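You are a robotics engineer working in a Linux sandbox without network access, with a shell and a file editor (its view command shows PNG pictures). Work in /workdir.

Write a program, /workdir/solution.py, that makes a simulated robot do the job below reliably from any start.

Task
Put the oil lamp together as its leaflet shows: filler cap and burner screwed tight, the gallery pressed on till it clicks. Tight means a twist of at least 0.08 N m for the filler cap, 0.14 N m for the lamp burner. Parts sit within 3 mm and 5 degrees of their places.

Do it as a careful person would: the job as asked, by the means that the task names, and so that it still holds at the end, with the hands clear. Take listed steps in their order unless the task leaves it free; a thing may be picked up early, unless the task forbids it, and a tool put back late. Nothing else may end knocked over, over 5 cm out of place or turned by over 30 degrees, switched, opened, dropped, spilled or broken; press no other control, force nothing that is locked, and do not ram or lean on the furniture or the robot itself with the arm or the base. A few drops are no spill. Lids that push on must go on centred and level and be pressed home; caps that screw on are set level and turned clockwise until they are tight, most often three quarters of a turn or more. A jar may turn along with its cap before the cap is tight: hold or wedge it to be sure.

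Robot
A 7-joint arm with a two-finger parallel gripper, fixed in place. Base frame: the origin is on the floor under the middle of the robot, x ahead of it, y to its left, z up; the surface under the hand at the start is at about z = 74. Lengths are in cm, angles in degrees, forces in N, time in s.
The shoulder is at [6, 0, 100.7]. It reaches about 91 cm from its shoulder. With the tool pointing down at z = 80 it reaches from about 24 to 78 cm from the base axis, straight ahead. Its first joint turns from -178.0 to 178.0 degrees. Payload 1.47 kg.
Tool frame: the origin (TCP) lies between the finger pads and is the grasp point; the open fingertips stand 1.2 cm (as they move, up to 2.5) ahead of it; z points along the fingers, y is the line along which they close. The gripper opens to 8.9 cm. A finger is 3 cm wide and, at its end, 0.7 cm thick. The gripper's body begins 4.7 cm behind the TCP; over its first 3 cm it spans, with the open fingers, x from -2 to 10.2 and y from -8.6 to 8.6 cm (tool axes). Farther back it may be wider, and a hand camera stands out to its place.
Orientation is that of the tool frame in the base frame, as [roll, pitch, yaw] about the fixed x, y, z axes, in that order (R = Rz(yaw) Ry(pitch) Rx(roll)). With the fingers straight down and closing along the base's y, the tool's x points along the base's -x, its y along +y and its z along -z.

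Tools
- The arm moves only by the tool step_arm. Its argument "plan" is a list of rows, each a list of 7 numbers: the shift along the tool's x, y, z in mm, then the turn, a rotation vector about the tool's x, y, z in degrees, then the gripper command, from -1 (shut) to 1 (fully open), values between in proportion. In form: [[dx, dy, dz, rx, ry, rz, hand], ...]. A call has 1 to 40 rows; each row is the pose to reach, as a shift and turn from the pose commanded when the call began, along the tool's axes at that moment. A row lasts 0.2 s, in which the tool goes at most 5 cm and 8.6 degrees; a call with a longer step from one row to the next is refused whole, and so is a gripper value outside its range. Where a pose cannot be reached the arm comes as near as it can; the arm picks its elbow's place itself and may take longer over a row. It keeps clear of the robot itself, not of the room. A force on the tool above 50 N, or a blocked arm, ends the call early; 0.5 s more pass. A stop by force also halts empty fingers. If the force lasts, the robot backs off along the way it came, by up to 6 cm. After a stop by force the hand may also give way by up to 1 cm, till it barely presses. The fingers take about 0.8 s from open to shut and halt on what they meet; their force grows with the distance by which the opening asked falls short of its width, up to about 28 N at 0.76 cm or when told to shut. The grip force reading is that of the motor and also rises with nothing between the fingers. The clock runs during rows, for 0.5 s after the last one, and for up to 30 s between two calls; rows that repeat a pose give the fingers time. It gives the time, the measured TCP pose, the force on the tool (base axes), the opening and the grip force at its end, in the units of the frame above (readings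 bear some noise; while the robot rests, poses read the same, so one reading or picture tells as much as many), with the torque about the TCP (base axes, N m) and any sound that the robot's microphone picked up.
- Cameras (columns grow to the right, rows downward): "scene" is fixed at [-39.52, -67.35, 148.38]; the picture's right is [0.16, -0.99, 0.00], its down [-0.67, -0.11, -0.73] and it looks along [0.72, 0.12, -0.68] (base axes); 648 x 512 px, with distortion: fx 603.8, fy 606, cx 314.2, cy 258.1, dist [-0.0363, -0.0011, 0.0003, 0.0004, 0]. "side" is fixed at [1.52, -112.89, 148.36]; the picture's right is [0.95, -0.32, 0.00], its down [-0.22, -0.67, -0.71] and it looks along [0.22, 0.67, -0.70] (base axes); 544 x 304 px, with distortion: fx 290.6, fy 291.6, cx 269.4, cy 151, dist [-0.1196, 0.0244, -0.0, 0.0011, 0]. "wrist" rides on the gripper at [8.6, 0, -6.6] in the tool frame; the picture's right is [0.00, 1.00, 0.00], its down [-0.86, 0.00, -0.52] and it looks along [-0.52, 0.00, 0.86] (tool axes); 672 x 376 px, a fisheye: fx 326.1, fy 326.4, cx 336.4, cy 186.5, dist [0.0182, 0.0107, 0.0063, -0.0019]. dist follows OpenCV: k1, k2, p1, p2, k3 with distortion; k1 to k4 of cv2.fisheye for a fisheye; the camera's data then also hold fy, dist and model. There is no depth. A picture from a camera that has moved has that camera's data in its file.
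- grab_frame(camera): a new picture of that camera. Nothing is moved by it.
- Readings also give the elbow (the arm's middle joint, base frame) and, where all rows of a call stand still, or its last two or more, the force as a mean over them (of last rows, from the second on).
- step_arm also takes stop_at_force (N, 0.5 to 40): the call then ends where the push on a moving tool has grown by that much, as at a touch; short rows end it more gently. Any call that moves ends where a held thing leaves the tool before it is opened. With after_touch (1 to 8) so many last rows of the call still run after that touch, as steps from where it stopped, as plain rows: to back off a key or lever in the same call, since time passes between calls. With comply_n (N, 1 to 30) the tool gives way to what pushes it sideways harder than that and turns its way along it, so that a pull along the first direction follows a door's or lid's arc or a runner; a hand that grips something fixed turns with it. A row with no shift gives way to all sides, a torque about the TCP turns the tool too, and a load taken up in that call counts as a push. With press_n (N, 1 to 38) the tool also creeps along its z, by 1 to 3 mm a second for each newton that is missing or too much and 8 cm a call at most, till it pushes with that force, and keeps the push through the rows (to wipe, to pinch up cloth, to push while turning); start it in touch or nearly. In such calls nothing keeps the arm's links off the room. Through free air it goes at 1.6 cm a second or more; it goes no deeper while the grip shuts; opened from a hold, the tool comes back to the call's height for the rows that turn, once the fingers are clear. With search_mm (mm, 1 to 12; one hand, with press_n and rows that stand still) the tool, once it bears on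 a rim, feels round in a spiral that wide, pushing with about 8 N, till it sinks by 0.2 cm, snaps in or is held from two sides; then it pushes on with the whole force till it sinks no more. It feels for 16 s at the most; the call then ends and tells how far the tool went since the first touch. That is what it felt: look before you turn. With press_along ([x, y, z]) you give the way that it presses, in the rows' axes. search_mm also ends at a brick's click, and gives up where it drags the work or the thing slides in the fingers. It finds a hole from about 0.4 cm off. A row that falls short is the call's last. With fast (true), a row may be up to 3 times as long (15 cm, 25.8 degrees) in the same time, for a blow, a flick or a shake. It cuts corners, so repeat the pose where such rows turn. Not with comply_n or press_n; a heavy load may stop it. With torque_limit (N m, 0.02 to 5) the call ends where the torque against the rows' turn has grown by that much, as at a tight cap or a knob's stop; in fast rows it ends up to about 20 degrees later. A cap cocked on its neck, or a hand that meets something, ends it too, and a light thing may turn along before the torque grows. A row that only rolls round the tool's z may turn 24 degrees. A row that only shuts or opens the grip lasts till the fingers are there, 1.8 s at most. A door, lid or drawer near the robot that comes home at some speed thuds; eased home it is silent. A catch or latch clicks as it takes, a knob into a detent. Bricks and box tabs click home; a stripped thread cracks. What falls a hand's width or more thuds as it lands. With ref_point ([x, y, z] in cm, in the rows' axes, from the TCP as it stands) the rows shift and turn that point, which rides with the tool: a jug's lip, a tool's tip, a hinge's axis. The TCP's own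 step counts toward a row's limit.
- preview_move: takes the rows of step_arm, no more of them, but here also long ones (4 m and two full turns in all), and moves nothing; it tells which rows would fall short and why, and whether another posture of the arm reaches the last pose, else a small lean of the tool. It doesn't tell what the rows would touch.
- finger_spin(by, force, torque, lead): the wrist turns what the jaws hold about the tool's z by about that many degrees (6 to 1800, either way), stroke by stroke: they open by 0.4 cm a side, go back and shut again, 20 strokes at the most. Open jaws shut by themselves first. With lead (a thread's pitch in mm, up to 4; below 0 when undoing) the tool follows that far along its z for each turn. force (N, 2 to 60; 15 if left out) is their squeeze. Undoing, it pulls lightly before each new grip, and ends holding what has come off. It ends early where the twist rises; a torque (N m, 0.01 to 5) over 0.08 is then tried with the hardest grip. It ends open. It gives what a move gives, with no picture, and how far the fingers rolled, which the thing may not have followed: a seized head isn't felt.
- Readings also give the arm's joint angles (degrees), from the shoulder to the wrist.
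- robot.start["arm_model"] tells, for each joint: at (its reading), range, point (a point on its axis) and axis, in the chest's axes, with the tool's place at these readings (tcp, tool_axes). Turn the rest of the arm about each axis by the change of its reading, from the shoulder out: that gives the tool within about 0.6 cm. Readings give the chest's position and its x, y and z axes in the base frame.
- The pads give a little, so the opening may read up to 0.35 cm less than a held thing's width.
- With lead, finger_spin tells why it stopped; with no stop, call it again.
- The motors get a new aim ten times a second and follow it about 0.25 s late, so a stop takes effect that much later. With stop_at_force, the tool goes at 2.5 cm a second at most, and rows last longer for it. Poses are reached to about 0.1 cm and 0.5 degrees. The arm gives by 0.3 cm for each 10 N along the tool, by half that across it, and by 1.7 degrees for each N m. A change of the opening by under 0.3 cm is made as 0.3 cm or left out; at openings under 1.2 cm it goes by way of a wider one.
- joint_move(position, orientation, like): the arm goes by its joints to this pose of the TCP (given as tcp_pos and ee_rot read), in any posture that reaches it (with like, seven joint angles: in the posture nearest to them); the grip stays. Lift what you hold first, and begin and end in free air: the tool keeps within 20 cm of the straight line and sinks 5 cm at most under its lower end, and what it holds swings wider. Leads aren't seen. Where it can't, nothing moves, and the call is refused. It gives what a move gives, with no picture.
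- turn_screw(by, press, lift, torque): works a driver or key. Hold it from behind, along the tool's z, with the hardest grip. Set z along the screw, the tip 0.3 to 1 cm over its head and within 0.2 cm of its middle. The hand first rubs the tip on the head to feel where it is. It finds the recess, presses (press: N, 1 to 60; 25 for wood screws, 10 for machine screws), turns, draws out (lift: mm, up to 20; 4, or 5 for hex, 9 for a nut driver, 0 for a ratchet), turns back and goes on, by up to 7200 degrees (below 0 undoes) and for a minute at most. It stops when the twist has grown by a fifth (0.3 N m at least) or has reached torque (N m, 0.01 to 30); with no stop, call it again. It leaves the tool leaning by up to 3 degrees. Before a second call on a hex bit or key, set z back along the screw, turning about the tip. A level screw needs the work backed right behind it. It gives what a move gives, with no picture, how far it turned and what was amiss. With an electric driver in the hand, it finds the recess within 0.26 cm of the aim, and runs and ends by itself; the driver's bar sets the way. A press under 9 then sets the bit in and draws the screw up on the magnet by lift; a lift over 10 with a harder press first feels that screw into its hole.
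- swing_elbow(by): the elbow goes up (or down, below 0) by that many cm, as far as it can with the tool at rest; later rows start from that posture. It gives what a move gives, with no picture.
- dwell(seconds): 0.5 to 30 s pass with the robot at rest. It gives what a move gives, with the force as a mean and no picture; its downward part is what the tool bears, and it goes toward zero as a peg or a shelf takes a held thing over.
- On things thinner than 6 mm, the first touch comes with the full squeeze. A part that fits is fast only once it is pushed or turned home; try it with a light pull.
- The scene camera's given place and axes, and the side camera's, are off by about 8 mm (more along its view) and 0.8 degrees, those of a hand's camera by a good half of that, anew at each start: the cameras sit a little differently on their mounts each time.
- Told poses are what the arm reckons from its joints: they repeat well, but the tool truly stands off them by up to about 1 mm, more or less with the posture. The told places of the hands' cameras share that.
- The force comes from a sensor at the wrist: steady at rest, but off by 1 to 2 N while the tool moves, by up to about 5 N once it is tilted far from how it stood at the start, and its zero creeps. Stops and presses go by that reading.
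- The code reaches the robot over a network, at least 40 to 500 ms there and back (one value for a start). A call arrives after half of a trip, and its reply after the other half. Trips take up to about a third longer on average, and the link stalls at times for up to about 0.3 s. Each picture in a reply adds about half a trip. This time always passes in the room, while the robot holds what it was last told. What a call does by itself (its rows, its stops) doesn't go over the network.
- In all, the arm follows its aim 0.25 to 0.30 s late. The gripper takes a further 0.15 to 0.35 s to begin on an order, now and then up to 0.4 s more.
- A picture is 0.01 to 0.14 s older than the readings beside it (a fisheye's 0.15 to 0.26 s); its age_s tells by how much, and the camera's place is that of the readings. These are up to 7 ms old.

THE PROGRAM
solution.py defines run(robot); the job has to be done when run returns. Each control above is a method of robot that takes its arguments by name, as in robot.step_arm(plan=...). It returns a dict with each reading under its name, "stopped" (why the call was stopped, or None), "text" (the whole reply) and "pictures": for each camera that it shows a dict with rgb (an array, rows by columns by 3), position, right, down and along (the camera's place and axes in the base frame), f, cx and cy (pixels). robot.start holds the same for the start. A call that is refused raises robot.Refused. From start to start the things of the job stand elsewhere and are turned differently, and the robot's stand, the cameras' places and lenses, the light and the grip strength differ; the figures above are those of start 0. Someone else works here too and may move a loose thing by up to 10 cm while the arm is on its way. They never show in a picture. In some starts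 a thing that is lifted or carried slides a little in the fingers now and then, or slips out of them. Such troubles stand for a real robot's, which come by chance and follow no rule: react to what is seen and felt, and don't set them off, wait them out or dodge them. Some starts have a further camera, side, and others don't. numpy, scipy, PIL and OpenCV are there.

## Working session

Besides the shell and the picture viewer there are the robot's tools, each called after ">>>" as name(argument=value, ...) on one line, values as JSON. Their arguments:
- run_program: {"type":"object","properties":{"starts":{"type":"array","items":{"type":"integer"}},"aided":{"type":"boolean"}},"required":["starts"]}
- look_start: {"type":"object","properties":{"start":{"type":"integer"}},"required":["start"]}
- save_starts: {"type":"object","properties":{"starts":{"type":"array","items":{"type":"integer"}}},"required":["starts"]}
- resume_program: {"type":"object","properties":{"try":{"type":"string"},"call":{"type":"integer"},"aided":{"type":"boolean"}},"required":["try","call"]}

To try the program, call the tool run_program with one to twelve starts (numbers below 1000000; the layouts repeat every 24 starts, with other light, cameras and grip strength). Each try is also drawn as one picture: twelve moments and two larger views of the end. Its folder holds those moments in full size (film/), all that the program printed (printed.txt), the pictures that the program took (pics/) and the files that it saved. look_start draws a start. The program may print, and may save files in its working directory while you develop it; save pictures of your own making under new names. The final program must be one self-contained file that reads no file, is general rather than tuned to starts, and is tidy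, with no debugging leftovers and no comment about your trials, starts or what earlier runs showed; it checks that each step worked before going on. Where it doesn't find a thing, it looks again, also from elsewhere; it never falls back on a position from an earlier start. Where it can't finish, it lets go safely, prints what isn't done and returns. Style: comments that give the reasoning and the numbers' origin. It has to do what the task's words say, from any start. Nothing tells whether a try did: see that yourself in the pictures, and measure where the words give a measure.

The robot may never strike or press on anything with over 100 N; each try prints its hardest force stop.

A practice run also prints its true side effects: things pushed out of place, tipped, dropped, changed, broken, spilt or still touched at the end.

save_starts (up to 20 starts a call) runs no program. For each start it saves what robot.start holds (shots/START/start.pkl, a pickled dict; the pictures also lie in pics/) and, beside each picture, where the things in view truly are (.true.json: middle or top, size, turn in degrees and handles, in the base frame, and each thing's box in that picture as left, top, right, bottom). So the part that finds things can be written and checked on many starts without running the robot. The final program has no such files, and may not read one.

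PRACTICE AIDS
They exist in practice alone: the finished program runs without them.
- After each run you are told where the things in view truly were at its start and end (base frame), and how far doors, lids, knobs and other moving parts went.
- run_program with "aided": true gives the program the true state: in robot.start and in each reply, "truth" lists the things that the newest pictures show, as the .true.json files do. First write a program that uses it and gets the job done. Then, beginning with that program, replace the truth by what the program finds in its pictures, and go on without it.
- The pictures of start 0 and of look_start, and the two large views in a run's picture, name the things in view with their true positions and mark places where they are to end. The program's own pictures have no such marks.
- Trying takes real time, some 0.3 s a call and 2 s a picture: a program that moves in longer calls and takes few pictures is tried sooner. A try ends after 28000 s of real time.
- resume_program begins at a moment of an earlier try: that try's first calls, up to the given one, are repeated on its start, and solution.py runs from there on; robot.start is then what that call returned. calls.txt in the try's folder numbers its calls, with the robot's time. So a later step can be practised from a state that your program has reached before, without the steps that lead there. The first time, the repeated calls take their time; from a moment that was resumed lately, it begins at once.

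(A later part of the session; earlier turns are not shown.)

```bash
cd /workdir; cat src/h_find.py src/i_plan.py
```

```text
def best_views(views, point, others, count):
    """The nearest views that have the point in plain sight, but for what is right at it."""
    others = [body for body in others if body.distance(point) > 1]
    good = [v for v in views if v.shows(v.project(point), 12) and not v.hidden(point[None], others)[0]]
    return sorted(good, key=lambda v: v.pixel_size(point))[:count]


def resting(shape, tilt, yaw, place):
    """The shape, tilted toward the heading `yaw`, with its middle over `place` and its lowest point at that height."""
    axis = turn(heading(yaw + 90), tilt) @ UP
    low = (shape.outline[:, 1] * axis[2] - shape.outline[:, 0] * np.hypot(*axis[:2])).min()
    return Body(shape, place - axis * [1, 1, 0] * shape.height / 2 - UP * low, axis)


def glass_support(body, views, others):
    """Glass has faint edges all round, where a chance match has one strong line: its weakest quarter counts most."""
    totals, counts = np.zeros(4), np.full(4, 5.0)
    for view in views:
        points, pixels, normals = view.outline(body, others)
        offsets = points - body.middle
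        quarter = 2 * (offsets @ body.axis > 0) + (offsets @ np.cross(body.axis, body.middle - view.eye) > 0)
        totals += np.bincount(quarter, np.minimum(view.agreement(pixels, normals), 0.35), 4)
        counts += np.bincount(quarter, minlength=4)
    return np.sort(totals / counts) @ [0.6, 0.4, 0.2, 0]


def likeness(part, body, views, others):
    """How surely the views show the part as this body, by its edges and its colour."""
    looks, points = [0.0], body.skin(part.shape.bound / 3)
    for view in views:
        pixels = view.project(points)
        material = view.materials[part.material] + part.shape.clear * view.materials["green"]
        looks += list(sample(material, pixels[view.shows(pixels) & ~view.hidden(points, others)]))
    if part.shape.clear:
        return glass_support(body, views, others) * min(1, np.mean(looks) / 0.5) ** 2
    # Hollows, glints and mirrored things take up to two thirds of a part.
    return support([body], views, others) * min(1, np.mean(looks) / 0.33)


def open_end_down(cap, views):
    """The cap, turned end for end if its darker end isn't the open one: its outline hardly tells them apart."""
    def darkness(body):
        rim, hole = (placed(spun(np.tile([r, 0.0], (12, 1)), np.arange(12) * np.pi / 6), body.base, body.frame)
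                     for r in (0.93, 0.4))
        return sum(np.log(sample(v.image[..., 0], v.project(rim)).mean() / sample(v.image[..., 0], v.project(hole)).mean()) - 0.08
                   for v in views if angle(v.eye - body.base, -body.axis) < 68)

    return max(cap, cap.flipped(), key=darkness)


def possible(body, others, table):
    """What would stick in a leaflet or another part, or hang beyond the table's edge, is a chance match."""
    # The chimney is drawn solid, and only on the lamp does one part stand inside another.
    sticks = nearest(body.skin(0.7), [other for other in others if not other.shape.clear]) < -0.5
    nested = body.middle[2] < TABLE + 8 and any(np.linalg.norm(body.middle - other.middle) < 1.2 for other in others)
    return not sticks and not nested and table.headroom(body.middle[None]) > -1 and table.read(table.top, body.middle)


def refine(part, body, views, table, reaches=(3, 2, 2)):
    """The body fitted to the views, with its likeness."""
    others = table.others(part)
    views = best_views(views, body.middle, others, 6)
    # One view doesn't tell height from distance, so it only touches up what is known.
    aside, up, swivel = (1, 1, 20) if len(views) > 1 else (0.1, 0.005, 1.5)
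    body = fit([body], views, others, (aside, aside, up, swivel, swivel), reaches=reaches)[0]
    if part is CAP and len(views) > 1:
        body = open_end_down(body, views)
    if part is WICK and body.axis[2] < 0:
        body = body.flipped()
    level, yaw, low = table.level_under(body), azimuth(body.axis), body.skin(1.0)[:, 2].min()
    levels = [level] if level else [height for height in (TABLE, TABLE + 1) if abs(height - low) < 0.7]
    # Near a board's edge it may lean or rest. The free fit of a small part easily follows chance edges, so that counts less.
    found = [] if level else [(0.85 if levels and part.shape.bound < 3 else 1, body)]
    tilt = min(part.shape.rests, key=lambda rest: abs(rest - body.tilt))
    axes, slack = np.c_[UP, heading(yaw + 90), heading(yaw)], (0.005, aside, aside, swivel, 1 if tilt % 180 else 0.01)
    for level in levels:
        found.append((1, fit([resting(part.shape, tilt, yaw, np.r_[body.middle[:2], level])], views, others, slack, axes, reaches)[0]))
    return max(((weight * possible(body, others, table) * likeness(part, body, views, others), body) for weight, body in found), key=first)


def grid(radius, view, point, levels=(0,)):
    """Level shifts up to the radius, fine enough not to step over an edge that the view shows at the point."""
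    ticks = np.linspace(-radius, radius, 2 * int(radius / view.pixel_size(point) / 2.5) + 3)
    return np.stack(np.meshgrid(ticks, ticks, levels), -1).reshape(-1, 3)


def slide(body, shifts, views, others):
    """The body at the best of the shifts, with its score."""
    scores = scan([body], shifts, views, others)
    return scores.max(), body.moved(np.eye(3), shifts[scores.argmax()])


def search(part, places, radius, tilts, views, table, levels=(0, 0.5, 1)):
    """The likeliest body of the part, with its likeness: near any of the places, at any of the tilts and levels."""
    shape, others, found = part.shape, table.others(part), {tilt: [] for tilt in tilts}
    for x, y in {tuple(place[:2]) for place in places}:
        place = np.array([x, y, TABLE + levels[0]])
        seen_by = best_views(views, place + UP * 2, others, 4)
        for tilt in tilts if len(seen_by) > 1 else ():
            shifts = grid(radius, seen_by[-1], place, np.subtract(levels, levels[0]))
            for yaw in np.linspace(0, 360, int(np.sin(np.radians(tilt)) * (16 + 3 * shape.bound)) + 1, endpoint=False):
                found[tilt].append(slide(resting(shape, tilt, yaw, place), shifts, seen_by, others))
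    # Squat outlines match more easily by chance, so each tilt has its own best ones fitted.
    starts = [body for entries in found.values() for _, body in sorted(entries, key=first)[-max(3, 8 // len(tilts)):]]
    return max((refine(part, body, views, table) for body in starts), key=first, default=(0.0, None))


def colour_places(part, views, table):
    """Where on the open ground the part's colour suggests that it stands, and where that it lies, the likeliest first."""
    shape, ground = part.shape, table.open_ground(0, part)
    high, low = (table.votes(views, TABLE + height, part.material) * ground
                 for height in (1 + 0.7 * shape.height, 0.5 + min(shape.radius, shape.height / 2)))
    return (table.peaks(np.maximum(high, low), shape.covers, shape.radius + 1.6),
            table.peaks(low, lambda radii: radii < 0.8 * shape.bound, 1.5 * shape.bound + 1))


def detect(part, views, table):
    """The likeliest body of the part on the open ground, with its likeness. Its colour tells where to try its outline."""
    shape, (standing, lying) = part.shape, colour_places(part, views, table)
    radius = 0.6 + 0.3 * shape.bound
    # Glass takes on the colour of what is behind it, so for it the ground is gone over tile by tile.
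    tiles = table.points[::15, ::15][table.open_ground(0, part)[::15, ::15]]
    best = search(part, *((tiles, 3.0) if shape.clear else (standing[:12], radius)), {0}, views, table, (0, 1))
    if best[0] < 1.8 * part.faint or shape.bound < 3:
        best = max(best, search(part, [*standing[:3], *lying[:6]], radius, part.tilts, views, table), key=first)
    return best


def detect_font(views, table):
    """The font's body, under one of the largest patches of brass at the height of its belly."""
    places = table.peaks(table.votes(views, TABLE + 6, "brass"), FONT.shape.covers, 12)[:3] + UP * TABLE
    found = [slide(Body(FONT.shape, place), grid(4, views[0], place), best_views(views, place + UP * 7, (), 5), ())[1]
             for place in places]
    return max(found, key=lambda body: likeness(FONT, body, views, ()), default=None)


def neck_toward(font, point):
    return Body(NECK.shape, font.at(NECK.seat) + NECK_OFFSET * heading(azimuth(point - font.base)))


def detect_neck(font, views):
    """The filler neck's body: a stub somewhere on a circle round the font's axis, bare or under the cap."""
    stubs = [Body(part.shape, font.at(part.seat + part.travel / 2) + NECK_OFFSET * heading(yaw))
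             for part in (NECK, CAP) for yaw in np.arange(0, 360, 2.5)]
    views = best_views(views, font.at(15), (), 6)
    stub = max(stubs, key=lambda body: support([body], views, [font]))
    stub = fit([stub], views, [font], (0.2, 0.2, 0.02 if stub.shape is NECK.shape else 0.2, 0.01, 0.01), reaches=(2, 2))[0]
    debug("neck", None, None, stub.shape is NECK.shape, support([stub], views, [font]))
    return neck_toward(font, stub.base)


def track_held(body, R, view, others):
    """The held body as the view shows it. It may have swivelled between the pads or slid down them, but not across."""
    down = unit(R[:, 1] * R[2, 1] - UP)
    axes = np.c_[np.cross(R[:, 1], down), R[:, 1], down]

    def fitted(start, slack):
        found = fit([start], [view], others, slack, axes, (4, 3, 2, 2))[0]
        return support([found], [view], others), found

    score, still = fitted(body, (0.2, 0.06, 0.01, 1.5, 4))
    if body.shape.clear:
        # Any rim seen through the glass would pass for its own, so a slide is left to be felt.
        return score, still
    shifts = np.stack(np.meshgrid([-0.2, 0, 0.2], 0, np.arange(0, 1.6, 0.1)), -1).reshape(-1, 3) @ axes.T
    swivels = [turn(R[:, 1], degrees) for degrees in range(-28, 29, 4)]
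    found = [slide(body.moved(swivel, body.middle - swivel @ body.middle), shifts, [view], others) for swivel in swivels]
    slid = max((fitted(start, (0.01, 0.06, 0.2, 1.5, 5)) for _, start in sorted(found, key=first)[-3:]), key=first)
    # The camera looks at it aslant, so a slide down and a shift sideways look much alike. Only the slide can be large.
    plausible = np.linalg.norm(still.middle - body.middle) < 0.22
    return slid if slid[0] > (1.3 if plausible else 0.95) * score else (score, still)


YAWS = np.arange(0, 360, 15)
BACK_OFF = 5.0  # cm along the fingers from which the hand looks at a part before it closes in
LIFT = 4.0


def jaws(part):
    """The opening with which the fingers come to a part and leave it."""
    return min(part.grip[0] + (2.4 if part is SHADE else 1.3), FULL_OPENING)


@lru_cache
def holds(part):
    """Ways to hold the part, best first: a cost, the fingers' pitch against its axis, and its body in the tool frame."""
    width, low, high = part.grip
    tip, wall, anchor = fingertip(width), np.linspace(low, high, 41)[:, None], max((low + high) / 2, high - 1)
    # The ring is too wide for the jaws, so they pinch its rim.
    asides = (6.77, -6.77) if part is RING else (0,)
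    way_in = np.concatenate([hand_points(width + 0.7)] + [hand_points(jaws(part)) - UP * back for back in (1.5, 3, BACK_OFF)])
    found = []
    for pitch, x, y, depth in product(range(-150, 151, 10), np.arange(-3, 4) * 0.4, asides, (0, 0.2, 0.4, 0.6, 0.8, 1.1, 1.7)):
        axis = aim(0, pitch).T @ UP
        held = Body(part.shape, np.array([x, y, tip - depth]) - axis * anchor, axis)
        # The pads touch it along a line, which counts for less where it runs close to their edges.
        across, _, along = held.at(wall).T
        bite = np.mean(np.clip(np.minimum((1.5 - np.abs(across)) / 0.3, (tip - along) / 0.6), 0, 1)) * (high - low)
        if bite > 0.3 and nearest(way_in, [held]) > 0.12:
            # At a pitch below zero the camera is under the hand, where it sees less of the lamp.
            found.append((1.2 / bite + 0.2 * x * x + (pitch / (50 if pitch > 0 else 35)) ** 2, pitch, held))
    return sorted(found, key=first)


def tool_poses(held, body, yaws):
    """Tool poses that make `held` of the tool frame into `body`, turned by each of the yaws about its axis."""
    level, closing = heading(azimuth(body.axis) + 90), unit(np.array([0, 1, 0]) - held.axis * held.axis[1])
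    R = np.c_[body.axis, level, np.cross(body.axis, level)] @ np.c_[held.axis, closing, np.cross(held.axis, closing)].T
    R = Rotation.from_rotvec(np.radians(yaws)[:, None] * body.axis).as_matrix() @ R
    return body.base - R @ held.base, R


def nearest_pose(held, body, R):
    """The tool pose nearest to the axes R that makes `held` into `body`."""
    R = swing(R @ held.axis, body.axis) @ R
    return body.base - R @ held.base, R


def roomy_poses(table, part, held, body, rise, margin=0.15):
    """Tool poses for the part as `body` from which the hand can back off and rise, each with the room it has."""
    p, R = tool_poses(held, body, YAWS)
    hand = hand_points(jaws(part))
    tips = np.r_[hand[hand[:, 2] > hand[:, 2].max() - 0.1], finger_corners(part.grip[0])]
    keep = (R[:, 2, 2] < -0.2 - margin / 3) & (table.clearance(placed(tips, p, R), part) > margin)
    p, R = p[keep], R[keep]
    way_back = p[:, None] - np.linspace(0, BACK_OFF, 4)[:, None] * R[:, None, :, 2]
    way_up = p[:, None] + np.linspace(0, rise, 4)[1:, None] * UP
    points = placed(hand, np.concatenate([way_back, way_up], 1), R[:, None])
    room = nearest(points, table.others(part)).min(1)
    keep = np.minimum(room, table.headroom(points).min(1)) > margin
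    return p[keep], R[keep], room[keep]


def easiest(arm, p, R, room, rise):
    """The cost and the pose of the one that is easiest to reach, back off from and rise from."""
    if not len(p):
        return np.inf, None, None
    costs = arm.postures(np.r_[p, p - BACK_OFF * R[:, :, 2], p + rise * UP], np.r_[R, R, R])[1].reshape(3, -1).max(0)
    costs = costs + 0.7 * np.maximum(2 - room, 0) ** 2
    return costs.min(), p[costs.argmin()], R[costs.argmin()]


def plan_carry(arm, table, part, lift, targets, rise):
    """The easiest way to bring the part to one of the targets: its hold, the tool's axes for taking it, the target."""
    best, tried = (np.inf, None), Counter()
    for cost, pitch, held in holds(part):
        # Holds of one pitch are much alike to the arm, so two of each are enough.
        if cost > best[0] or tried[pitch] >= 2:
            continue
        takes = roomy_poses(table, part, held, table.bodies[part], lift)
        puts = [roomy_poses(table, part, held, target, rise) for target in targets if len(takes[0])]
        if any(len(put[0]) for put in puts):
            tried[pitch] += 1
            take_cost, _, R = easiest(arm, *takes, lift)
            for target, put in zip(targets, puts) if cost + take_cost < best[0] else ():
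                best = min(best, (cost + take_cost + easiest(arm, *put, rise)[0], (held, R, target)), key=first)
    return best[1]


def plan_route(arm, table, points, part, p, R):
    """Poses and postures that lead to (p, R) with room for the points of the tool frame, or None.

    The straight way by the joints is tried first, then ever higher ones.
    """
    def stop(p, R, level):
        # High up the arm doesn't reach so far out.
        places = np.r_[p[:2], level] - np.array([0, 4, 8, 14])[:, None] * heading(arm.bearing(p))
        postures, costs = arm.postures(places, [R] * 4)
        best = (costs + np.arange(4)).argmin()
        return [(places[best], R, postures[best])] if level > p[2] + 1 and np.isfinite(costs[best]) else []

    goal, cost = arm.postures(p, R)
    for level in (0, 86, 93, 100, 107, 114, 121) if np.isfinite(cost[0]) else ():
        stops = stop(arm.p, arm.R, level) + stop(p, R, level) + [(p, R, goal[0])]
        postures = [arm.q] + [posture for _, _, posture in stops]
        way = np.concatenate([np.linspace(a, b, int(np.abs(b - a).max() / 2) + 3) for a, b in zip(postures, postures[1:])])
        at, axes = arm.forward(way)[:2]
        room = table.clearance(placed(points, at, axes), part)
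        # Close to either end the way may be as tight as that end is.
        ends = [room[k] - 0.25 + 0.15 * np.linalg.norm(at - at[k], axis=1) for k in (0, -1)]
        if (room >= np.minimum(np.minimum(*ends), 2.5)).all():
            return stops
    return None
```

```bash
cd /workdir; cat src/j_work.py
```

```text
class Worker:
    """Looks, moves and handles one part at a time."""

    def __init__(self, robot):
        self.arm = Arm(robot)
        self.mount = None  # how the hand's camera sits off its told place
        self.views = []  # pictures since anything last moved
        self.part = self.held = None  # the part in the fingers, and its body in the tool frame
        self.table = Table(self.arm.shoulder, self.arm.bearing(self.arm.p))
        self.bearing = self.arm.bearing(self.arm.p)
        # The work lies on and between two green boards, which stand in a line along the table.
        fixed = [View(picture) for name, picture in robot.start["pictures"].items() if name != "wrist"]
        boards = [self.table.corner + corners.mean(0) * Table.CELL @ self.table.axes for corners in self.table.boards(fixed)]
        if len(boards) == 2:
            right, left = sorted(boards, key=self.arm.bearing)
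            self.bearing = self.arm.bearing((right + left) / 2)
            self.table = Table(self.arm.shoulder, azimuth(left - right) - 90)

    @property
    def carried(self):
        return self.held.moved(self.arm.R, self.arm.p)

    def points(self):
        """Points on the hand and on what it holds, in the tool frame."""
        hand = hand_points(round(self.arm.width, 1))
        return np.r_[hand, self.held.skin(1.0)] if self.part else hand

    def travel(self, p, R):
        stops = plan_route(self.arm, self.table, self.points(), self.part, p, R)
        if stops is None:
            raise Trouble("no free way for the hand")
        self.arm.swing_through(stops)

    def set_jaws(self, opening):
        """Open or close the empty hand, after backing off from whatever the fingers might sweep."""
        arm = self.arm
        sweep = np.r_[hand_points(opening), hand_points(round((opening + arm.width) / 2, 1))]
        if abs(opening - arm.width) > 0.3 and self.table.clearance(placed(sweep, arm.p, arm.R)) < 1.2:
            arm.shift(-4 * arm.R[:, 2], stride=1.0, stop_at_force=8)
        arm.grip(opening)

    def look(self):
        picture = self.arm.robot.grab_frame(camera="wrist")["pictures"]["wrist"]
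        view = View(picture, np.zeros(6) if self.mount is None else self.mount)
        view.add_fingers(self.arm.p, self.arm.R, self.arm.width)
        self.views.append(view)
        return view

    def look_from(self, eye, R):
        """Take a picture with the camera there, or somewhat higher, if the hand can get there."""
        for p in eye - R @ CAMERA + np.array([0, 5, 10])[:, None] * UP:
            if self.table.clearance(placed(self.points(), p, R)) > 3:
                stops = plan_route(self.arm, self.table, self.points(), self.part, p, R)
                if not stops:
                    break
                self.arm.swing_through(stops)
                return self.look()
        return None

    def survey(self, offset):
        """Zigzag over the table, 38 cm above it, so that several pictures show each place from different sides."""
        self.set_jaws(FULL_OPENING)
        for k in np.arange(-4, 5) * (1 if self.arm.bearing(self.arm.p) < self.bearing else -1):
            yaw = self.bearing + 9 * k + offset
            self.look_from(np.r_[self.arm.shoulder[:2], TABLE + 38] + heading(yaw) * (62 if k % 2 else 49), aim(yaw, 35 if k % 2 else 31))

    def look_around(self, point, distance, count):
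        """Up to `count` pictures of the point from different sides; the steeper ones are for far points."""
        self.set_jaws(FULL_OPENING)
        views = []
        for yaw, tilt in (100, 3), (0, 58), (-100, 3), (0, 0), (50, 50), (-50, 50), (0, 30), (0, 72):
            R = aim(self.arm.bearing(point) + yaw, tilt)
            if len(views) < count:
                views += filter(None, [self.look_from(point - R @ CAMERA_AXIS * distance, R)])
        return views

    def take(self, part, held, R, lift):
        """Close in on the part after a last look at it, grip it and lift it."""
        arm, table = self.arm, self.table
        self.set_jaws(jaws(part))
        p, R = nearest_pose(held, table.bodies[part], R)
        self.travel(p - BACK_OFF * R[:, 2], R)
        view, body = self.look(), table.bodies[part]
        shifted = slide(body, grid(0.9, view, body.middle), [view], table.others(part))[1]
        still, moved = (refine(part, start, [view], table, (4, 3, 2, 2)) for start in (body, shifted))
        score, body = moved if moved[0] > 1.25 * still[0] else still
        debug("hover", part, body, score)
        if score < 0.6 * part.faint:
            raise Trouble("it is no longer where it was seen")
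        table.bodies[part], self.views = body, []
        p, R = nearest_pose(held, body, R)
        arm.move(p - 0.8 * BACK_OFF * R[:, 2], R)
        arm.move(p, R, stride=0.5, stop_at_force=5)
        if np.linalg.norm(arm.p - p) > 0.3:
            debug("blocked", part, None, (arm.p - p) @ R, arm.force, arm.stopped[:80], arm.q)
            arm.shift(-BACK_OFF * R[:, 2])
            raise Trouble("the fingers met something on their way to it")
        if arm.stopped:
            arm.shift(-0.15 * R[:, 2])
        arm.grip(0)
        debug("grip", part, None, arm.width)
        if not -0.2 < arm.width - part.grip[0] < 0.35:
            self.release(part)
            raise Trouble("the fingers didn't close on it as planned")
        # The pads have centred it between them and squared it to their faces.
        found = body.moved(arm.R.T, -arm.R.T @ arm.p)
        axis, height = found.axis * [1, 0, 1], np.mean(part.grip[1:])
        gripped = found.at(height) * [1, 0, 1] + held.at(height) * [0, 1, 0]
        self.part, self.held = part, Body(part.shape, gripped - unit(axis) * height, axis)
        arm.shift(UP * lift, stride=1.0)
        self.check_grip()

    @property
    def holding(self):
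        return self.arm.width > self.part.grip[0] - 0.22 and "left the tool" not in self.arm.stopped

    def check_grip(self):
        if not self.holding:
            raise Trouble("it slipped out of the fingers")

    def check_held(self, view):
        """Bring what is known of the held part up to date with a picture."""
        self.check_grip()
        score, body = track_held(self.carried, self.arm.R, view, self.table.others(self.part))
        debug("held", self.part, body, score, self.arm.R.T @ (body.middle - self.carried.middle), angle(body.axis, self.carried.axis))
        self.held = body.moved(self.arm.R.T, -self.arm.R.T @ self.arm.p)

    def carry_over(self, target, rise):
        """Bring the held part to `rise` above the target."""
        self.check_held(self.look())
        _, p, R = easiest(self.arm, *roomy_poses(self.table, self.part, self.held, target, rise, -0.35), rise)
        if p is None:
            raise Trouble("it can't be put there as it lies in the fingers")
        self.travel(p + UP * rise, R)

    def lower(self, target):
        """Lower the held part till it touches, and tell how far above the target that is."""
        p, R = nearest_pose(self.held, target, self.arm.R)
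        self.arm.move(np.r_[self.arm.p[:2], p[2] - 2.5], stride=0.3, stop_at_force=2.5)
        self.check_grip()
        if not self.arm.stopped:
            raise Trouble("there is nothing under it where it should come to rest")
        return self.carried.base[2] - target.base[2]

    def release(self, part):
        if self.part:
            self.table.bodies[part] = self.carried
        self.part, self.held, self.views = None, None, []
        self.arm.grip(jaws(part))
        self.arm.shift(-BACK_OFF * self.arm.R[:, 2], stride=1.0)

    def set_down(self, target):
        self.carry_over(target, 2.0)
        self.check_held(self.look())
        self.arm.move(*nearest_pose(self.held, target.moved(np.eye(3), UP), self.arm.R))
        self.lower(target)
        self.release(self.part)

    def free_hand(self):
        """After trouble: back off, and set down whatever is still in the fingers."""
        arm, part = self.arm, self.part
        if part and not self.holding:
            self.part = self.held = None
        if self.part:
            arm.shift(UP * 2, stride=1.0, stop_at_force=8)
            tilt = min(part.shape.rests, key=lambda rest: abs(rest - self.carried.tilt))
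            self.set_down(self.spare_places(part, tilt)[0])
        else:
            arm.grip(max(arm.opening, arm.width + 1))
            arm.shift(-3 * arm.R[:, 2], stride=1.0, stop_at_force=8)

    def let_go(self):
        """End with empty fingers: what can't be taken to a free spot is set down on whatever is under it."""
        try:
            self.free_hand()
        except (Trouble, self.arm.robot.Refused):
            if self.part:
                self.arm.shift(UP * (TABLE - self.carried.middle[2]), stride=0.8, stop_at_force=3)
                self.release(self.part)

    def spare_places(self, part, tilt):
        """Bodies of the part at this tilt on a free spot; lying across the arm, it can be reached from either end."""
        spot = self.table.free_spot(part, self.arm.shoulder)
        return [resting(part.shape, tilt, self.arm.bearing(spot) + yaw, spot) for yaw in ((90, -90) if tilt % 180 else (0,))]
```

```bash
cd /workdir; cat src/k_job.py; cat tools/dbg.py; cat tools/build.py tools/ed.py tools/tr.py
```

```text
# Where to try next, in mm along and across the camera's line of sight, when a part lands on a rim.
NUDGES = ((0, 0), (0, 0), (0.8, 0), (-0.8, 0), (0, 0.8), (0, -0.8),
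          (1.2, 1.2), (1.2, -1.2), (-1.2, 1.2), (-1.2, -1.2), (2, 0), (-2, 0), (0, 2), (0, -2))
CLOSE_FITS = CAP, WICK, BURNER, GALLERY, SPREADER  # under a mm of play
ATTEMPTS = 4
PLAIN = 0.14  # the support from which the lamp counts as seen; in the open it gets about 0.35
LEVEL = 0.001, 0.01, 0.01  # the slack of something that is known to stand upright at its height
TIGHT = 1.5  # times the twist that the task asks for


class Assembly(Worker):
    """Builds the lamp up on its font."""

    def __init__(self, robot):
        super().__init__(robot)
        self.lamp = [FONT, NECK]  # what is together so far
        self.fastened = set()  # what has got tight or has clicked
        self.offered = None  # the part that was last brought over the lamp, and so may be on it
        self.surveys = 0

    def seat(self, part, above=0.0):
        """The part's body at its place on the lamp, in line with what it goes on."""
        font, host = self.table.bodies[FONT], self.table.bodies[part.host]
        return Body(part.shape, np.r_[host.at(part.meets - part.host.seat)[:2], font.base[2] + part.seat + above])

    @property
    def height(self):
        return max(part.seat + part.shape.height for part in self.lamp)

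    def rise(self, part):
        """How far above its seat the part clears what stands in line with it."""
        return (part.meets if part is CAP else self.height) + 1.2 - part.seat

    def find_font(self):
        """Find the font in the survey, then fit it and the camera's mount to pictures from all sides of it."""
        table, font = self.table, detect_font(self.views, self.table)
        if font is None:
            raise Trouble("the font isn't to be seen")
        self.mount, (table.bodies[FONT],) = calibrate(np.zeros(6), [font], self.views, (12, 8, 5, 3), False)
        table.map_ground(self.views)
        self.look_around(font.at(9), 29, 4)
        self.mount, (font,) = calibrate(self.mount, [table.bodies[FONT]], self.views, (12, 8, 5, 3), False)
        self.mount, (font,) = calibrate(self.mount, [font], self.views, (5, 3, 2, 2), True)
        table.bodies[FONT] = Body(FONT.shape, np.r_[font.base[:2], TABLE])
        debug("font", FONT, table.bodies[FONT], support([font], best_views(self.views, font.at(15), (), 4)), self.mount)
        if support([font], best_views(self.views, font.at(15), (), 4)) < PLAIN:
            del table.bodies[FONT]
            raise Trouble("the font isn't to be seen")

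    def follow_lamp(self, views, others, radius, slack):
        """Look for the lamp within the radius of where it was, and tell how well the views show it."""
        lamp = [self.table.bodies[part] for part in self.lamp if part not in (NECK, CAP)]

        def fitted(shift):
            found = fit([body.moved(np.eye(3), shift) for body in lamp], views, others, (slack, slack, *LEVEL))
            return support(found, views, others), found[0].base - lamp[0].base

        shifts = grid(radius, views[0], lamp[0].middle)
        still, moved = fitted(np.zeros(3)), fitted(shifts[scan(lamp, shifts, views, others).argmax()])
        score, shift = moved if moved[0] > 1.3 * still[0] else still
        debug("sight", FONT, lamp[0].moved(np.eye(3), shift), score, shift)
        for part in self.lamp if score > PLAIN else ():
            self.table.bodies[part] = self.table.bodies[part].moved(np.eye(3), shift)
        return score

    def find_lamp(self):
        table = self.table
        if FONT not in table.bodies:
            self.find_font()
        else:
            # It may have been moved by 10 cm.
            views = sorted(self.views, key=lambda view: view.pixel_size(table.bodies[FONT].at(15)))[:5]
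            if not views or self.follow_lamp(views, (), 11, 0.5) < PLAIN:
                raise Trouble("the lamp isn't to be seen")
            self.follow_lamp(self.look_around(table.bodies[FONT].at(max(12, self.height - 8)), 29, 3) or views, (), 0.5, 0.3)
        if CAP not in self.lamp:
            table.bodies[NECK] = detect_neck(table.bodies[FONT], self.views)
            debug("font", FONT, table.bodies[FONT], azimuth(table.bodies[NECK].base - table.bodies[FONT].base))

    def draw_near(self):
        """If the font stands so far out that upright fingers can't work on it, set it a little nearer."""
        arm, table, font = self.arm, self.table, self.table.bodies[FONT]
        # With upright fingers over the lamp the arm is straight at 71 cm. The font is to stay within 5 cm of its place.
        beyond = max(np.linalg.norm((table.bodies[part].base - arm.shoulder)[:2]) - reach for part, reach in ((FONT, 68.5), (NECK, 69.5)))
        if beyond < 0 or len(self.lamp) > 2:
            return
        spots = [font.moved(np.eye(3), -max(3.5, beyond + 0.5) * heading(arm.bearing(font.base) + yaw)) for yaw in (0, 15, -15, 30, -30)]
        spots = [spot for spot in spots if table.clearance(spot.skin(1.0) + UP * 0.7, FONT, NECK) > 0.5]
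        plan = plan_carry(arm, table, FONT, 0.7, spots[:1], 0.7)
        if plan:
            held, R, spot = plan
            debug("plan", FONT, None, azimuth(held.axis[[2, 0]] * [-1, 1]), held.base, angle(R[:, 2], -UP), spot.base - font.base)
            try:
                self.take(FONT, held, R, 0.7)
                arm.shift(spot.base - font.base, stride=0.5)
                self.lower(spot)
            finally:
                self.release(FONT)
                table.bodies[FONT] = Body(FONT.shape, np.r_[table.bodies[FONT].base[:2], TABLE])
            self.take_stock()

    def take_stock(self):
        """Survey the table afresh, and find the lamp and all loose parts."""
        self.views = []
        self.survey((0, 4.5, -4.5)[self.surveys % 3])
        self.surveys += 1
        self.find_lamp()
        table, loose = self.table, [part for part in LARGEST_FIRST if part not in self.lamp]
        known = {part: table.bodies.pop(part) for part in loose if part in table.bodies}
        for part, body in known.items():
            score, body = refine(part, body, self.views, table)
            if score > 1.5 * part.faint:
                table.bodies[part] = body
        missing, doubtful = without(loose, *table.bodies), []
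        while missing:
            part, score, body = self.identify(missing)
            debug("detect", part, body, score)
            missing.remove(part)
            if score > part.faint:
                table.bodies[part] = body
            if score < 1.3 * part.faint:
                doubtful.append(part)
        # The tall ones first, so that they are known when the hand comes down for the low ones.
        for part in sorted(doubtful, key=lambda part: -part.shape.height):
            places = colour_places(part, self.views, table)[1][:3] + UP * (TABLE + 2)
            self.seek(part, [table.bodies[part].middle, *places] if part in table.bodies else places)

    def identify(self, missing):
        """Look for the first of the missing parts; returns the part found, its likeness and its body."""
        part = missing[0]
        score, body = detect(part, self.views, self.table)
        if part is self.offered:
            levels, radius = np.arange(part.seat, part.meets + 0.3, 0.4), 0.6 + 0.25 * part.shape.height
            on_lamp = search(part, [self.seat(part).base], radius, {0, 10, 20, 30}, self.views, self.table, levels)
            score, body = max((score, body), on_lamp, key=first)
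        # A fair match may be another part of that colour, which then matches better.
        rivals = [(other, *search(other, [body.middle], 1.2, {0}, self.views, self.table)) for other in missing[1:]
                  if other.material == part.material and part.faint < score < 1.8 * part.faint]
        return max([(part, score, body), *rivals], key=lambda found: found[1])

    def seek(self, part, places):
        """Look at the places from close by, one after another, till the part is found at one."""
        table = self.table
        for place in places:
            self.look_around(place, 17 + 1.5 * part.shape.bound, 3)
            found = [refine(part, table.bodies.pop(part), self.views, table, (5, 3, 2, 2))] if part in table.bodies else []
            score, body = max(*found, search(part, [place], 1.6, part.tilts, self.views, table), (0.0, None), key=first)
            debug("inspect", part, body, score)
            if score > part.faint:
                table.bodies[part] = body
                return

    def fetch(self, part):
        """Get the part into the fingers so that it can be put on; if need be, set it down and take it anew."""
        arm, table = self.arm, self.table
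        for _ in range(5):
            if table.bodies[part].tilt > 0.5 or not table.level_under(table.bodies[part]):
                self.seek(part, [table.bodies[part].middle])
                if part not in table.bodies:
                    raise Trouble("it is no longer where it was seen")
            body, seat = table.bodies[part], self.seat(part, part.travel)
            on_lamp = np.linalg.norm((body.base - seat.base)[:2]) < 2
            lift = seat.base[2] + self.rise(part) - body.base[2] if on_lamp else LIFT
            plan = plan_carry(arm, table, part, lift, [seat], self.rise(part) - part.travel)
            direct = plan is not None
            # Failing that, it is set down as nearly upright as the hand can turn it, or at least in the open.
            for tilt in sorted(rest for rest in part.shape.rests if rest < body.tilt + 45):
                # A squat part may be let go 15 degrees short of how it is to rest, which keeps the pads' corners off the table.
                short = 15 if body.tilt > tilt + 45 and part.shape.radius > part.shape.height / 2 else 0
                plan = plan or plan_carry(arm, table, part, lift, self.spare_places(part, tilt + short), 2.0)
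            if plan is None:
                raise Trouble("the hand can't get at it")
            held, R, target = plan
            debug("plan", part, None, direct, azimuth(held.axis[[2, 0]] * [-1, 1]), held.base, angle(R[:, 2], -UP))
            self.take(part, held, R, lift)
            if direct:
                return
            self.set_down(target)
        raise Trouble("it doesn't come to lie so that it can be put on")

    def sight_host(self, views, part, others):
        """Fit the lamp, and then the part's host, to close pictures; tells how well they show the lamp."""
        table = self.table
        score = self.follow_lamp(views, others, 0.8, 0.08)
        if score > PLAIN:
            host, others = table.bodies[part.host], table.others(part, part.host) + others
            found = fit([host], views, others, (0.04, 0.04, *LEVEL), reaches=(3, 2, 2))[0]
            table.bodies[part.host] = neck_toward(table.bodies[FONT], found.base) if part is CAP else found
            debug("host", part.host, table.bodies[part.host], support([table.bodies[part.host]], views, others), table.bodies[part.host].base - host.base)
        return score

    def line_up(self, part, above, nudge=(0, 0)):
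        """Measure the held part against the lamp in one picture, so that the camera's errors cancel, and set it over its seat."""
        view = self.look()
        self.check_held(view)
        if part.shape.clear:
            view.block(self.carried.skin(1.0))
        # The held part hides some of the lamp, the shade most of it.
        if self.sight_host([view], part, [self.carried]) < 0.4 * PLAIN:
            raise Trouble("the lamp is no longer where it was seen")
        along = heading(azimuth(self.carried.base - view.eye))
        aside = (nudge[0] * along + nudge[1] * np.cross(UP, along)) / 10
        p, R = nearest_pose(self.held, self.seat(part, above).moved(np.eye(3), aside), self.arm.R)
        if p[2] < self.arm.p[2] - 0.5:
            self.arm.move(np.r_[p[:2], self.arm.p[2]], R)
        self.arm.move(p, R, stride=0.5, stop_at_force=4)

    def feel_in(self, part):
        """Lower the held part into its place; where it lands on a rim, feel for the hole or try a little aside."""
        arm, seat, rim = self.arm, part.travel, part.meets - part.seat
        self.line_up(part, rim + 0.6)
        for nudge in NUDGES:
            self.line_up(part, rim + 0.4, nudge)
            above = seat + self.lower(self.seat(part, seat))
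            debug("lower", part, self.carried, above - seat, arm.force, arm.stopped[:30])
            down = arm.R.T @ -UP
            if part.shape.clear and 0.2 < above - rim < 1:
                # It can't rest higher than on the rim, so it has slid down the fingers by that much.
                self.held, above = self.held.moved(np.eye(3), down * (above - rim)), rim
            if above > rim - 0.3 and part in CLOSE_FITS and down[2] > 0.8:
                # Feeling round for the hole takes 8 N, which only a part that hangs straight from the fingers bears.
                arm.run([(arm.p, arm.R)] * 3, press_n=3, search_mm=3, press_along=down.tolist())
            elif seat + 0.25 < above < rim - 0.3:
                # It is in, but rubs: let the hand give way sideways.
                arm.run([(arm.p, arm.R)] * int(6 + 10 * (above - seat)), press_n=4, comply_n=1, press_along=down.tolist())
            self.check_grip()
            if abs(self.carried.base[2] - self.seat(part, above).base[2]) > 0.01: debug("ease", part, self.carried, self.carried.base[2] - self.seat(part, seat).base[2], arm.force, arm.stopped[:60])
            above = self.carried.base[2] - self.seat(part).base[2]
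            if above < seat - 0.7:
                raise Trouble("it has gone past its place")
            # The chimney has too much play to jam: if it is halfway in, it is home and has slid in the fingers.
            if above < seat + (0.85 if part.shape.clear else 0.3):
                return
            # Giving way sideways, the hand doesn't drag the lamp along by a part that sticks.
            arm.shift(UP * max(rim + 0.6 - above, 0.5), stride=0.4, comply_n=1)
        raise Trouble("it doesn't go onto its place")

    def put_on(self, part):
        """Put the held part onto the lamp, as far as it goes without screwing or pressing."""
        self.carry_over(self.seat(part, part.travel), self.rise(part) - part.travel)
        self.offered = part
        clear = self.arm.p[2] + 0.5
        try:
            self.feel_in(part)
        except Trouble:
            if self.holding:
                self.arm.move(np.r_[self.arm.p[:2], clear], stride=0.4, comply_n=1)
            raise
        self.release(part)

    def upright_poses(self, part, fingertips, opening):
        """The longest run of free poses, turning clockwise, with the fingers straight down to this height on the part."""
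        body = self.table.bodies[part] = self.seat(part, part.travel)
        p = body.at(fingertips + fingertip(opening))
        R = np.array([aim(self.arm.bearing(p) + yaw, 0) for yaw in range(120, -121, -5)])
        free = self.table.clearance(placed(hand_points(opening), p, R), part) > 0.2
        runs = np.split(np.arange(len(R)), np.flatnonzero(~free))
        run = max((run[free[run]] for run in runs), key=len)
        if len(run) < 6:
            raise Trouble("the hand has no room over it")
        return p, R[run]

    def screw_tight(self, part):
        """Turn the part clockwise, stroke by stroke, till it resists, then inch it tight."""
        arm, opening = self.arm, part.grip[0] + 0.8
        # The fingertips stay clear of what is under the wall they take, or they would turn it back.
        p, R = self.upright_poses(part, part.grip[1] + 0.3, opening)
        R = R[max(len(R) - 35, 0) // 2:][:35]
        stroke = 5 * (len(R) - 1)
        self.travel(p + UP * BACK_OFF, R[0])
        arm.grip(opening)
        arm.move(p + UP * 0.8 * BACK_OFF, R[0])
        arm.move(p, R[0], stride=0.5, stop_at_force=5)
        snug, twist = False, 0.0
        for _ in range(1800 // stroke):
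            idle = arm.twist
            arm.grip(0)
            if abs(arm.width - part.grip[0]) > 0.2:
                break
            if snug:
                # A stop by torque backs the hand off and so loosens the thread again: the last degrees are
                # turned in small steps, pressing the font down so that it doesn't turn along.
                for _ in range(min(stroke // 3, 14)):
                    if twist < TIGHT * part.twist:
                        arm.roll(3, comply_n=2, press_n=9)
                        twist = arm.twist - idle
                        debug("inch", None, None, twist, azimuth(arm.R[:, 0]), arm.force, arm.stopped[:30])
                snug = twist > 0.5 * part.twist
            else:
                arm.roll(stroke, torque_limit=1.2 * part.twist, comply_n=2, press_n=3)
                snug = "torque" in arm.stopped or arm.twist - idle > 0.5 * part.twist
            turned = (azimuth(R[0].T @ arm.R[:, 0]) + 90) % 360 - 90
            debug("stroke", part, None, turned, stroke, arm.twist - idle, arm.p - p, arm.force, arm.stopped[:50])
            arm.grip(opening)
            if twist >= TIGHT * part.twist:
                break
            p = np.r_[(p + arm.p)[:2] / 2, p[2]]
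            arm.run([(p, axes) for axes in [arm.R, *R[:int(max(turned, 0) / 5) + 1][::-4], R[0], R[0]]])
        arm.shift(UP * BACK_OFF, stride=1.0)
        if twist < TIGHT * part.twist:
            raise Trouble("it doesn't get tight")
        self.fastened.add(part)

    def press_home(self, part):
        """Press on the part's rim with both fingertips, ever harder, till it clicks."""
        # At this opening the rim runs under the middle of the fingertips; they skid inward at 3.3 and outward at 4.5.
        arm, opening = self.arm, 3.95
        p, R = self.upright_poses(part, part.shape.height, opening)
        R = max(R, key=lambda axes: np.trace(axes.T @ arm.R))
        self.travel(p + UP * 3, R)
        arm.heard = ""
        for _ in range(3):
            arm.grip(opening)
            arm.move(p + UP, R)
            arm.move(p - UP, R, stride=0.3, stop_at_force=4)
            touch = arm.p
            for force in 10, 16, 22, 27, 31, 35, 38:
                arm.run([(arm.p, arm.R)] * 6, press_n=force, comply_n=2)
                debug("press", part, None, force, arm.p - p, arm.width, arm.force, arm.stopped[:60], arm.heard)
                if arm.clicked or np.linalg.norm(arm.p - touch) > 0.45:
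                    break
            arm.shift(UP * 1.5, stride=0.5)
            arm.grip(jaws(part))
            if arm.clicked:
                self.fastened.add(part)
                break
        arm.move(p + UP * BACK_OFF, R, stride=1.0)
        if part not in self.fastened:
            raise Trouble("it doesn't click")

    def sits(self, part, above, views):
        """Whether the views show the part that far above its seat."""
        others = self.table.others(part)
        self.sight_host(views, part, [self.seat(part, above)])
        seat = self.table.bodies[part] = self.seat(part, above)
        body = slide(seat, np.arange(-0.3, 1.5, 0.08)[:, None] * UP, views, others)[1]
        body = fit([body], views, others, (0.05, 0.05, 0.3, 1, 1), reaches=(3, 2, 2))[0]
        score = support([body], views, others)
        debug("sits", part, body, score, body.base - seat.base, body.tilt, len(views))
        return score > 0.6 * part.faint and np.linalg.norm(body.base - seat.base) < 0.35 and body.tilt < 4

    def check_seat(self, part, above):
        """Make sure that the part is in its place: from where the hand stands, and in doubt from three sides."""
        if not self.sits(part, above, [self.look()]):
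            views = self.look_around(self.seat(part).middle, 20 + part.shape.bound, 3)
            if not views or not self.sits(part, above, views):
                raise Trouble("it doesn't sit in its place")

    def add(self, part):
        """One step of the leaflet, from wherever the part now is."""
        if part not in self.table.bodies:
            raise Trouble("it isn't to be seen")
        body, seat = self.table.bodies[part], self.seat(part, part.travel / 2)
        if np.linalg.norm(body.base - seat.base) > 0.25 + part.travel / 2 or body.tilt > 4:
            if part in self.fastened:
                raise Trouble("it is fast, but not seen in its place")
            self.fetch(part)
            self.put_on(part)
            self.check_seat(part, part.travel)
        if part.travel and part not in self.fastened:
            self.screw_tight(part) if part.twist else self.press_home(part)
            self.check_seat(part, 0)
        if part is LEAFLET_ORDER[-1]:
            # It has to hold with the hand well clear.
            self.look_around(self.seat(part).base - UP * 4, 30, 1)
            self.check_seat(part, 0)
        self.table.bodies[part] = self.seat(part)
        self.lamp.append(part)

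    def build(self):
        """Do the steps in order, each with a few attempts; returns the parts that are left undone."""
        for k, part in enumerate(LEAFLET_ORDER):
            for attempt in range(ATTEMPTS):
                try:
                    if attempt:
                        self.free_hand()
                    if attempt or not k:
                        self.take_stock()
                        self.draw_near()
                    self.add(part)
                    break
                except (Trouble, self.arm.robot.Refused) as trouble:
                    print(f"{part.name}: {trouble}")
            else:
                self.let_go()
                return LEAFLET_ORDER[k:]
        return ()


def run(robot):
    undone = Assembly(robot).build()
    print("Not done: " + ", ".join(part.name for part in undone) if undone else "The lamp is together.")
import pickle,time,traceback
np.set_printoptions(precision=2,suppress=True,linewidth=200)
KEY={FONT:'lamp font',CAP:'filler cap',WICK:'tube wick',BURNER:'lamp burner',RING:'shade ring',GALLERY:'chimney gallery',SPREADER:'flame spreader',CHIMNEY:'lamp chimney',SHADE:'lamp shade',COVER:'dust cover'}
D=dict(T={},clock=0,n=0,shots=[],t0=time.time(),w=None)
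LOG=open('log.txt','w'); _print=print
def print(*a,file=None,**k):
    _print(*a,file=LOG,flush=True)
    pass
def debug(tag,part,body,*more):
    t=D['T'].get(KEY.get(part)); s=f"{D['n']:3d} {D['clock']:4.0f}s {tag} {part.name.split()[-1] if part else ''}"
    if body is not None:
        s+=f" e{(body.middle-t['centre'])} tilt {body.tilt:.0f}/{t['tilt']}" if t else f" at{body.middle} tilt {body.tilt:.0f}"
    if tag=='held' and t: s+=f" T{(body.middle-t['centre'])@D['w'].arm.R}"
    if tag=='font' and t: s+=f" yaw {t['yaw']}"
    print(s,*[f'{m:.2f}' if isinstance(m,(float,np.floating)) else m for m in more],file=LOG,flush=True)
    if body is not None and D['shots']: D['shots'][-1]['marks'].append((tag,part.name,body.base,body.axis))
class Spy:
    def __init__(s,robot): s.r=robot; s.start=robot.start; s.Refused=robot.Refused; s.note(robot.start)
    def note(s,d):
        D['T'].update({t['name']:t for t in d.get('truth') or []}); D['clock']=d.get('clock',D['clock'])
        if d.get('heard'): print('      heard',d['heard'])
    def __getattr__(s,name):
        def call(**k):
            d=getattr(s.r,name)(**k); D['n']+=1; s.note(d)
            if name=='grab_frame':
                a=D['w'].arm; D['shots'].append(dict(n=D['n'],pic=d['pictures'][k['camera']],p=a.p,R=a.R,w=a.width,truth={t['name']:t for t in d.get('truth') or []},marks=[],bodies={p.name:(b.base,b.axis) for p,b in D['w'].table.bodies.items()}))
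            if name=='joint_move' and (np.abs(np.array(d['joint angles'])-k['like']).max()>15 or d['stopped']): print('      jm',np.array(k['like']),np.array(d['joint angles']),d['stopped'])
            if name=='step_arm' and d['stopped'] and 'stop_at_force' not in k and 'torque_limit' not in k and 'search_mm' not in k: print('      stopped',D['n'],d['stopped'][:150])
            return d
        return call
_init=Worker.__init__
def init(s,robot): D['w']=s; _init(s,robot)
Worker.__init__=init
_run=run
def run(robot):
    try: _run(Spy(robot))
    except Exception: print(traceback.format_exc()[-700:])
    pickle.dump(dict(shots=D['shots'],mount=D['w'].mount,heights=D['w'].table.heights.astype(np.float16),corner=D['w'].table.corner,axes=D['w'].table.axes),open('log.pkl','wb'))
    print('END',D['n'],'calls',len(D['shots']),'pics',round(time.time()-D['t0']),'s real',round(time.process_time()),'cpu')
import glob,sys
s=''.join(open(f).read() for f in sorted(glob.glob('/workdir/src/[a-y]_*.py')))
for f in sys.argv[1:]: s+='\n'+open(f).read()
open('/workdir/solution.py','w').write(s)
compile(s,'solution.py','exec')
def sub(f,a,b):
    f='/workdir/src/'+f if '/' not in f else f
    s=open(f).read(); assert s.count(a)==1,(f,a[:60],s.count(a)); open(f,'w').write(s.replace(a,b))
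def between(f,a,b,new):
    f='/workdir/src/'+f; s=open(f).read(); i=s.index(a); j=s.index(b,i+1) if b else len(s); open(f,'w').write(s[:i]+new+s[j:])
# tr.py run-prefix [context] : trouble lines of each log, with the lines before them
import sys,glob,re
n=int(sys.argv[2]) if len(sys.argv)>2 else 1
for f in sorted(glob.glob(f'/workdir/runs/{sys.argv[1]}*/log.txt')):
    L=[re.sub(r' +',' ',l.strip()).replace('[ ','[').replace(' ]',']') for l in open(f)]; L=[l for l in L if not re.match(r'\d+ \d+s (host|sight|inch|detect|font|neck)',l)]
    print('==',f.split('/')[-2],L[-1][4:]); last=-1
    for i,l in enumerate(L[:-1]):
        if not re.match(r'\d+ \d+s ',l) and l not in('heard snap','[]','The lamp is together.'):
            for j in range(max(i-n,last+1),i+1):
                if L[j]!='heard snap': print('  ',L[j][:125])
            last=i
```

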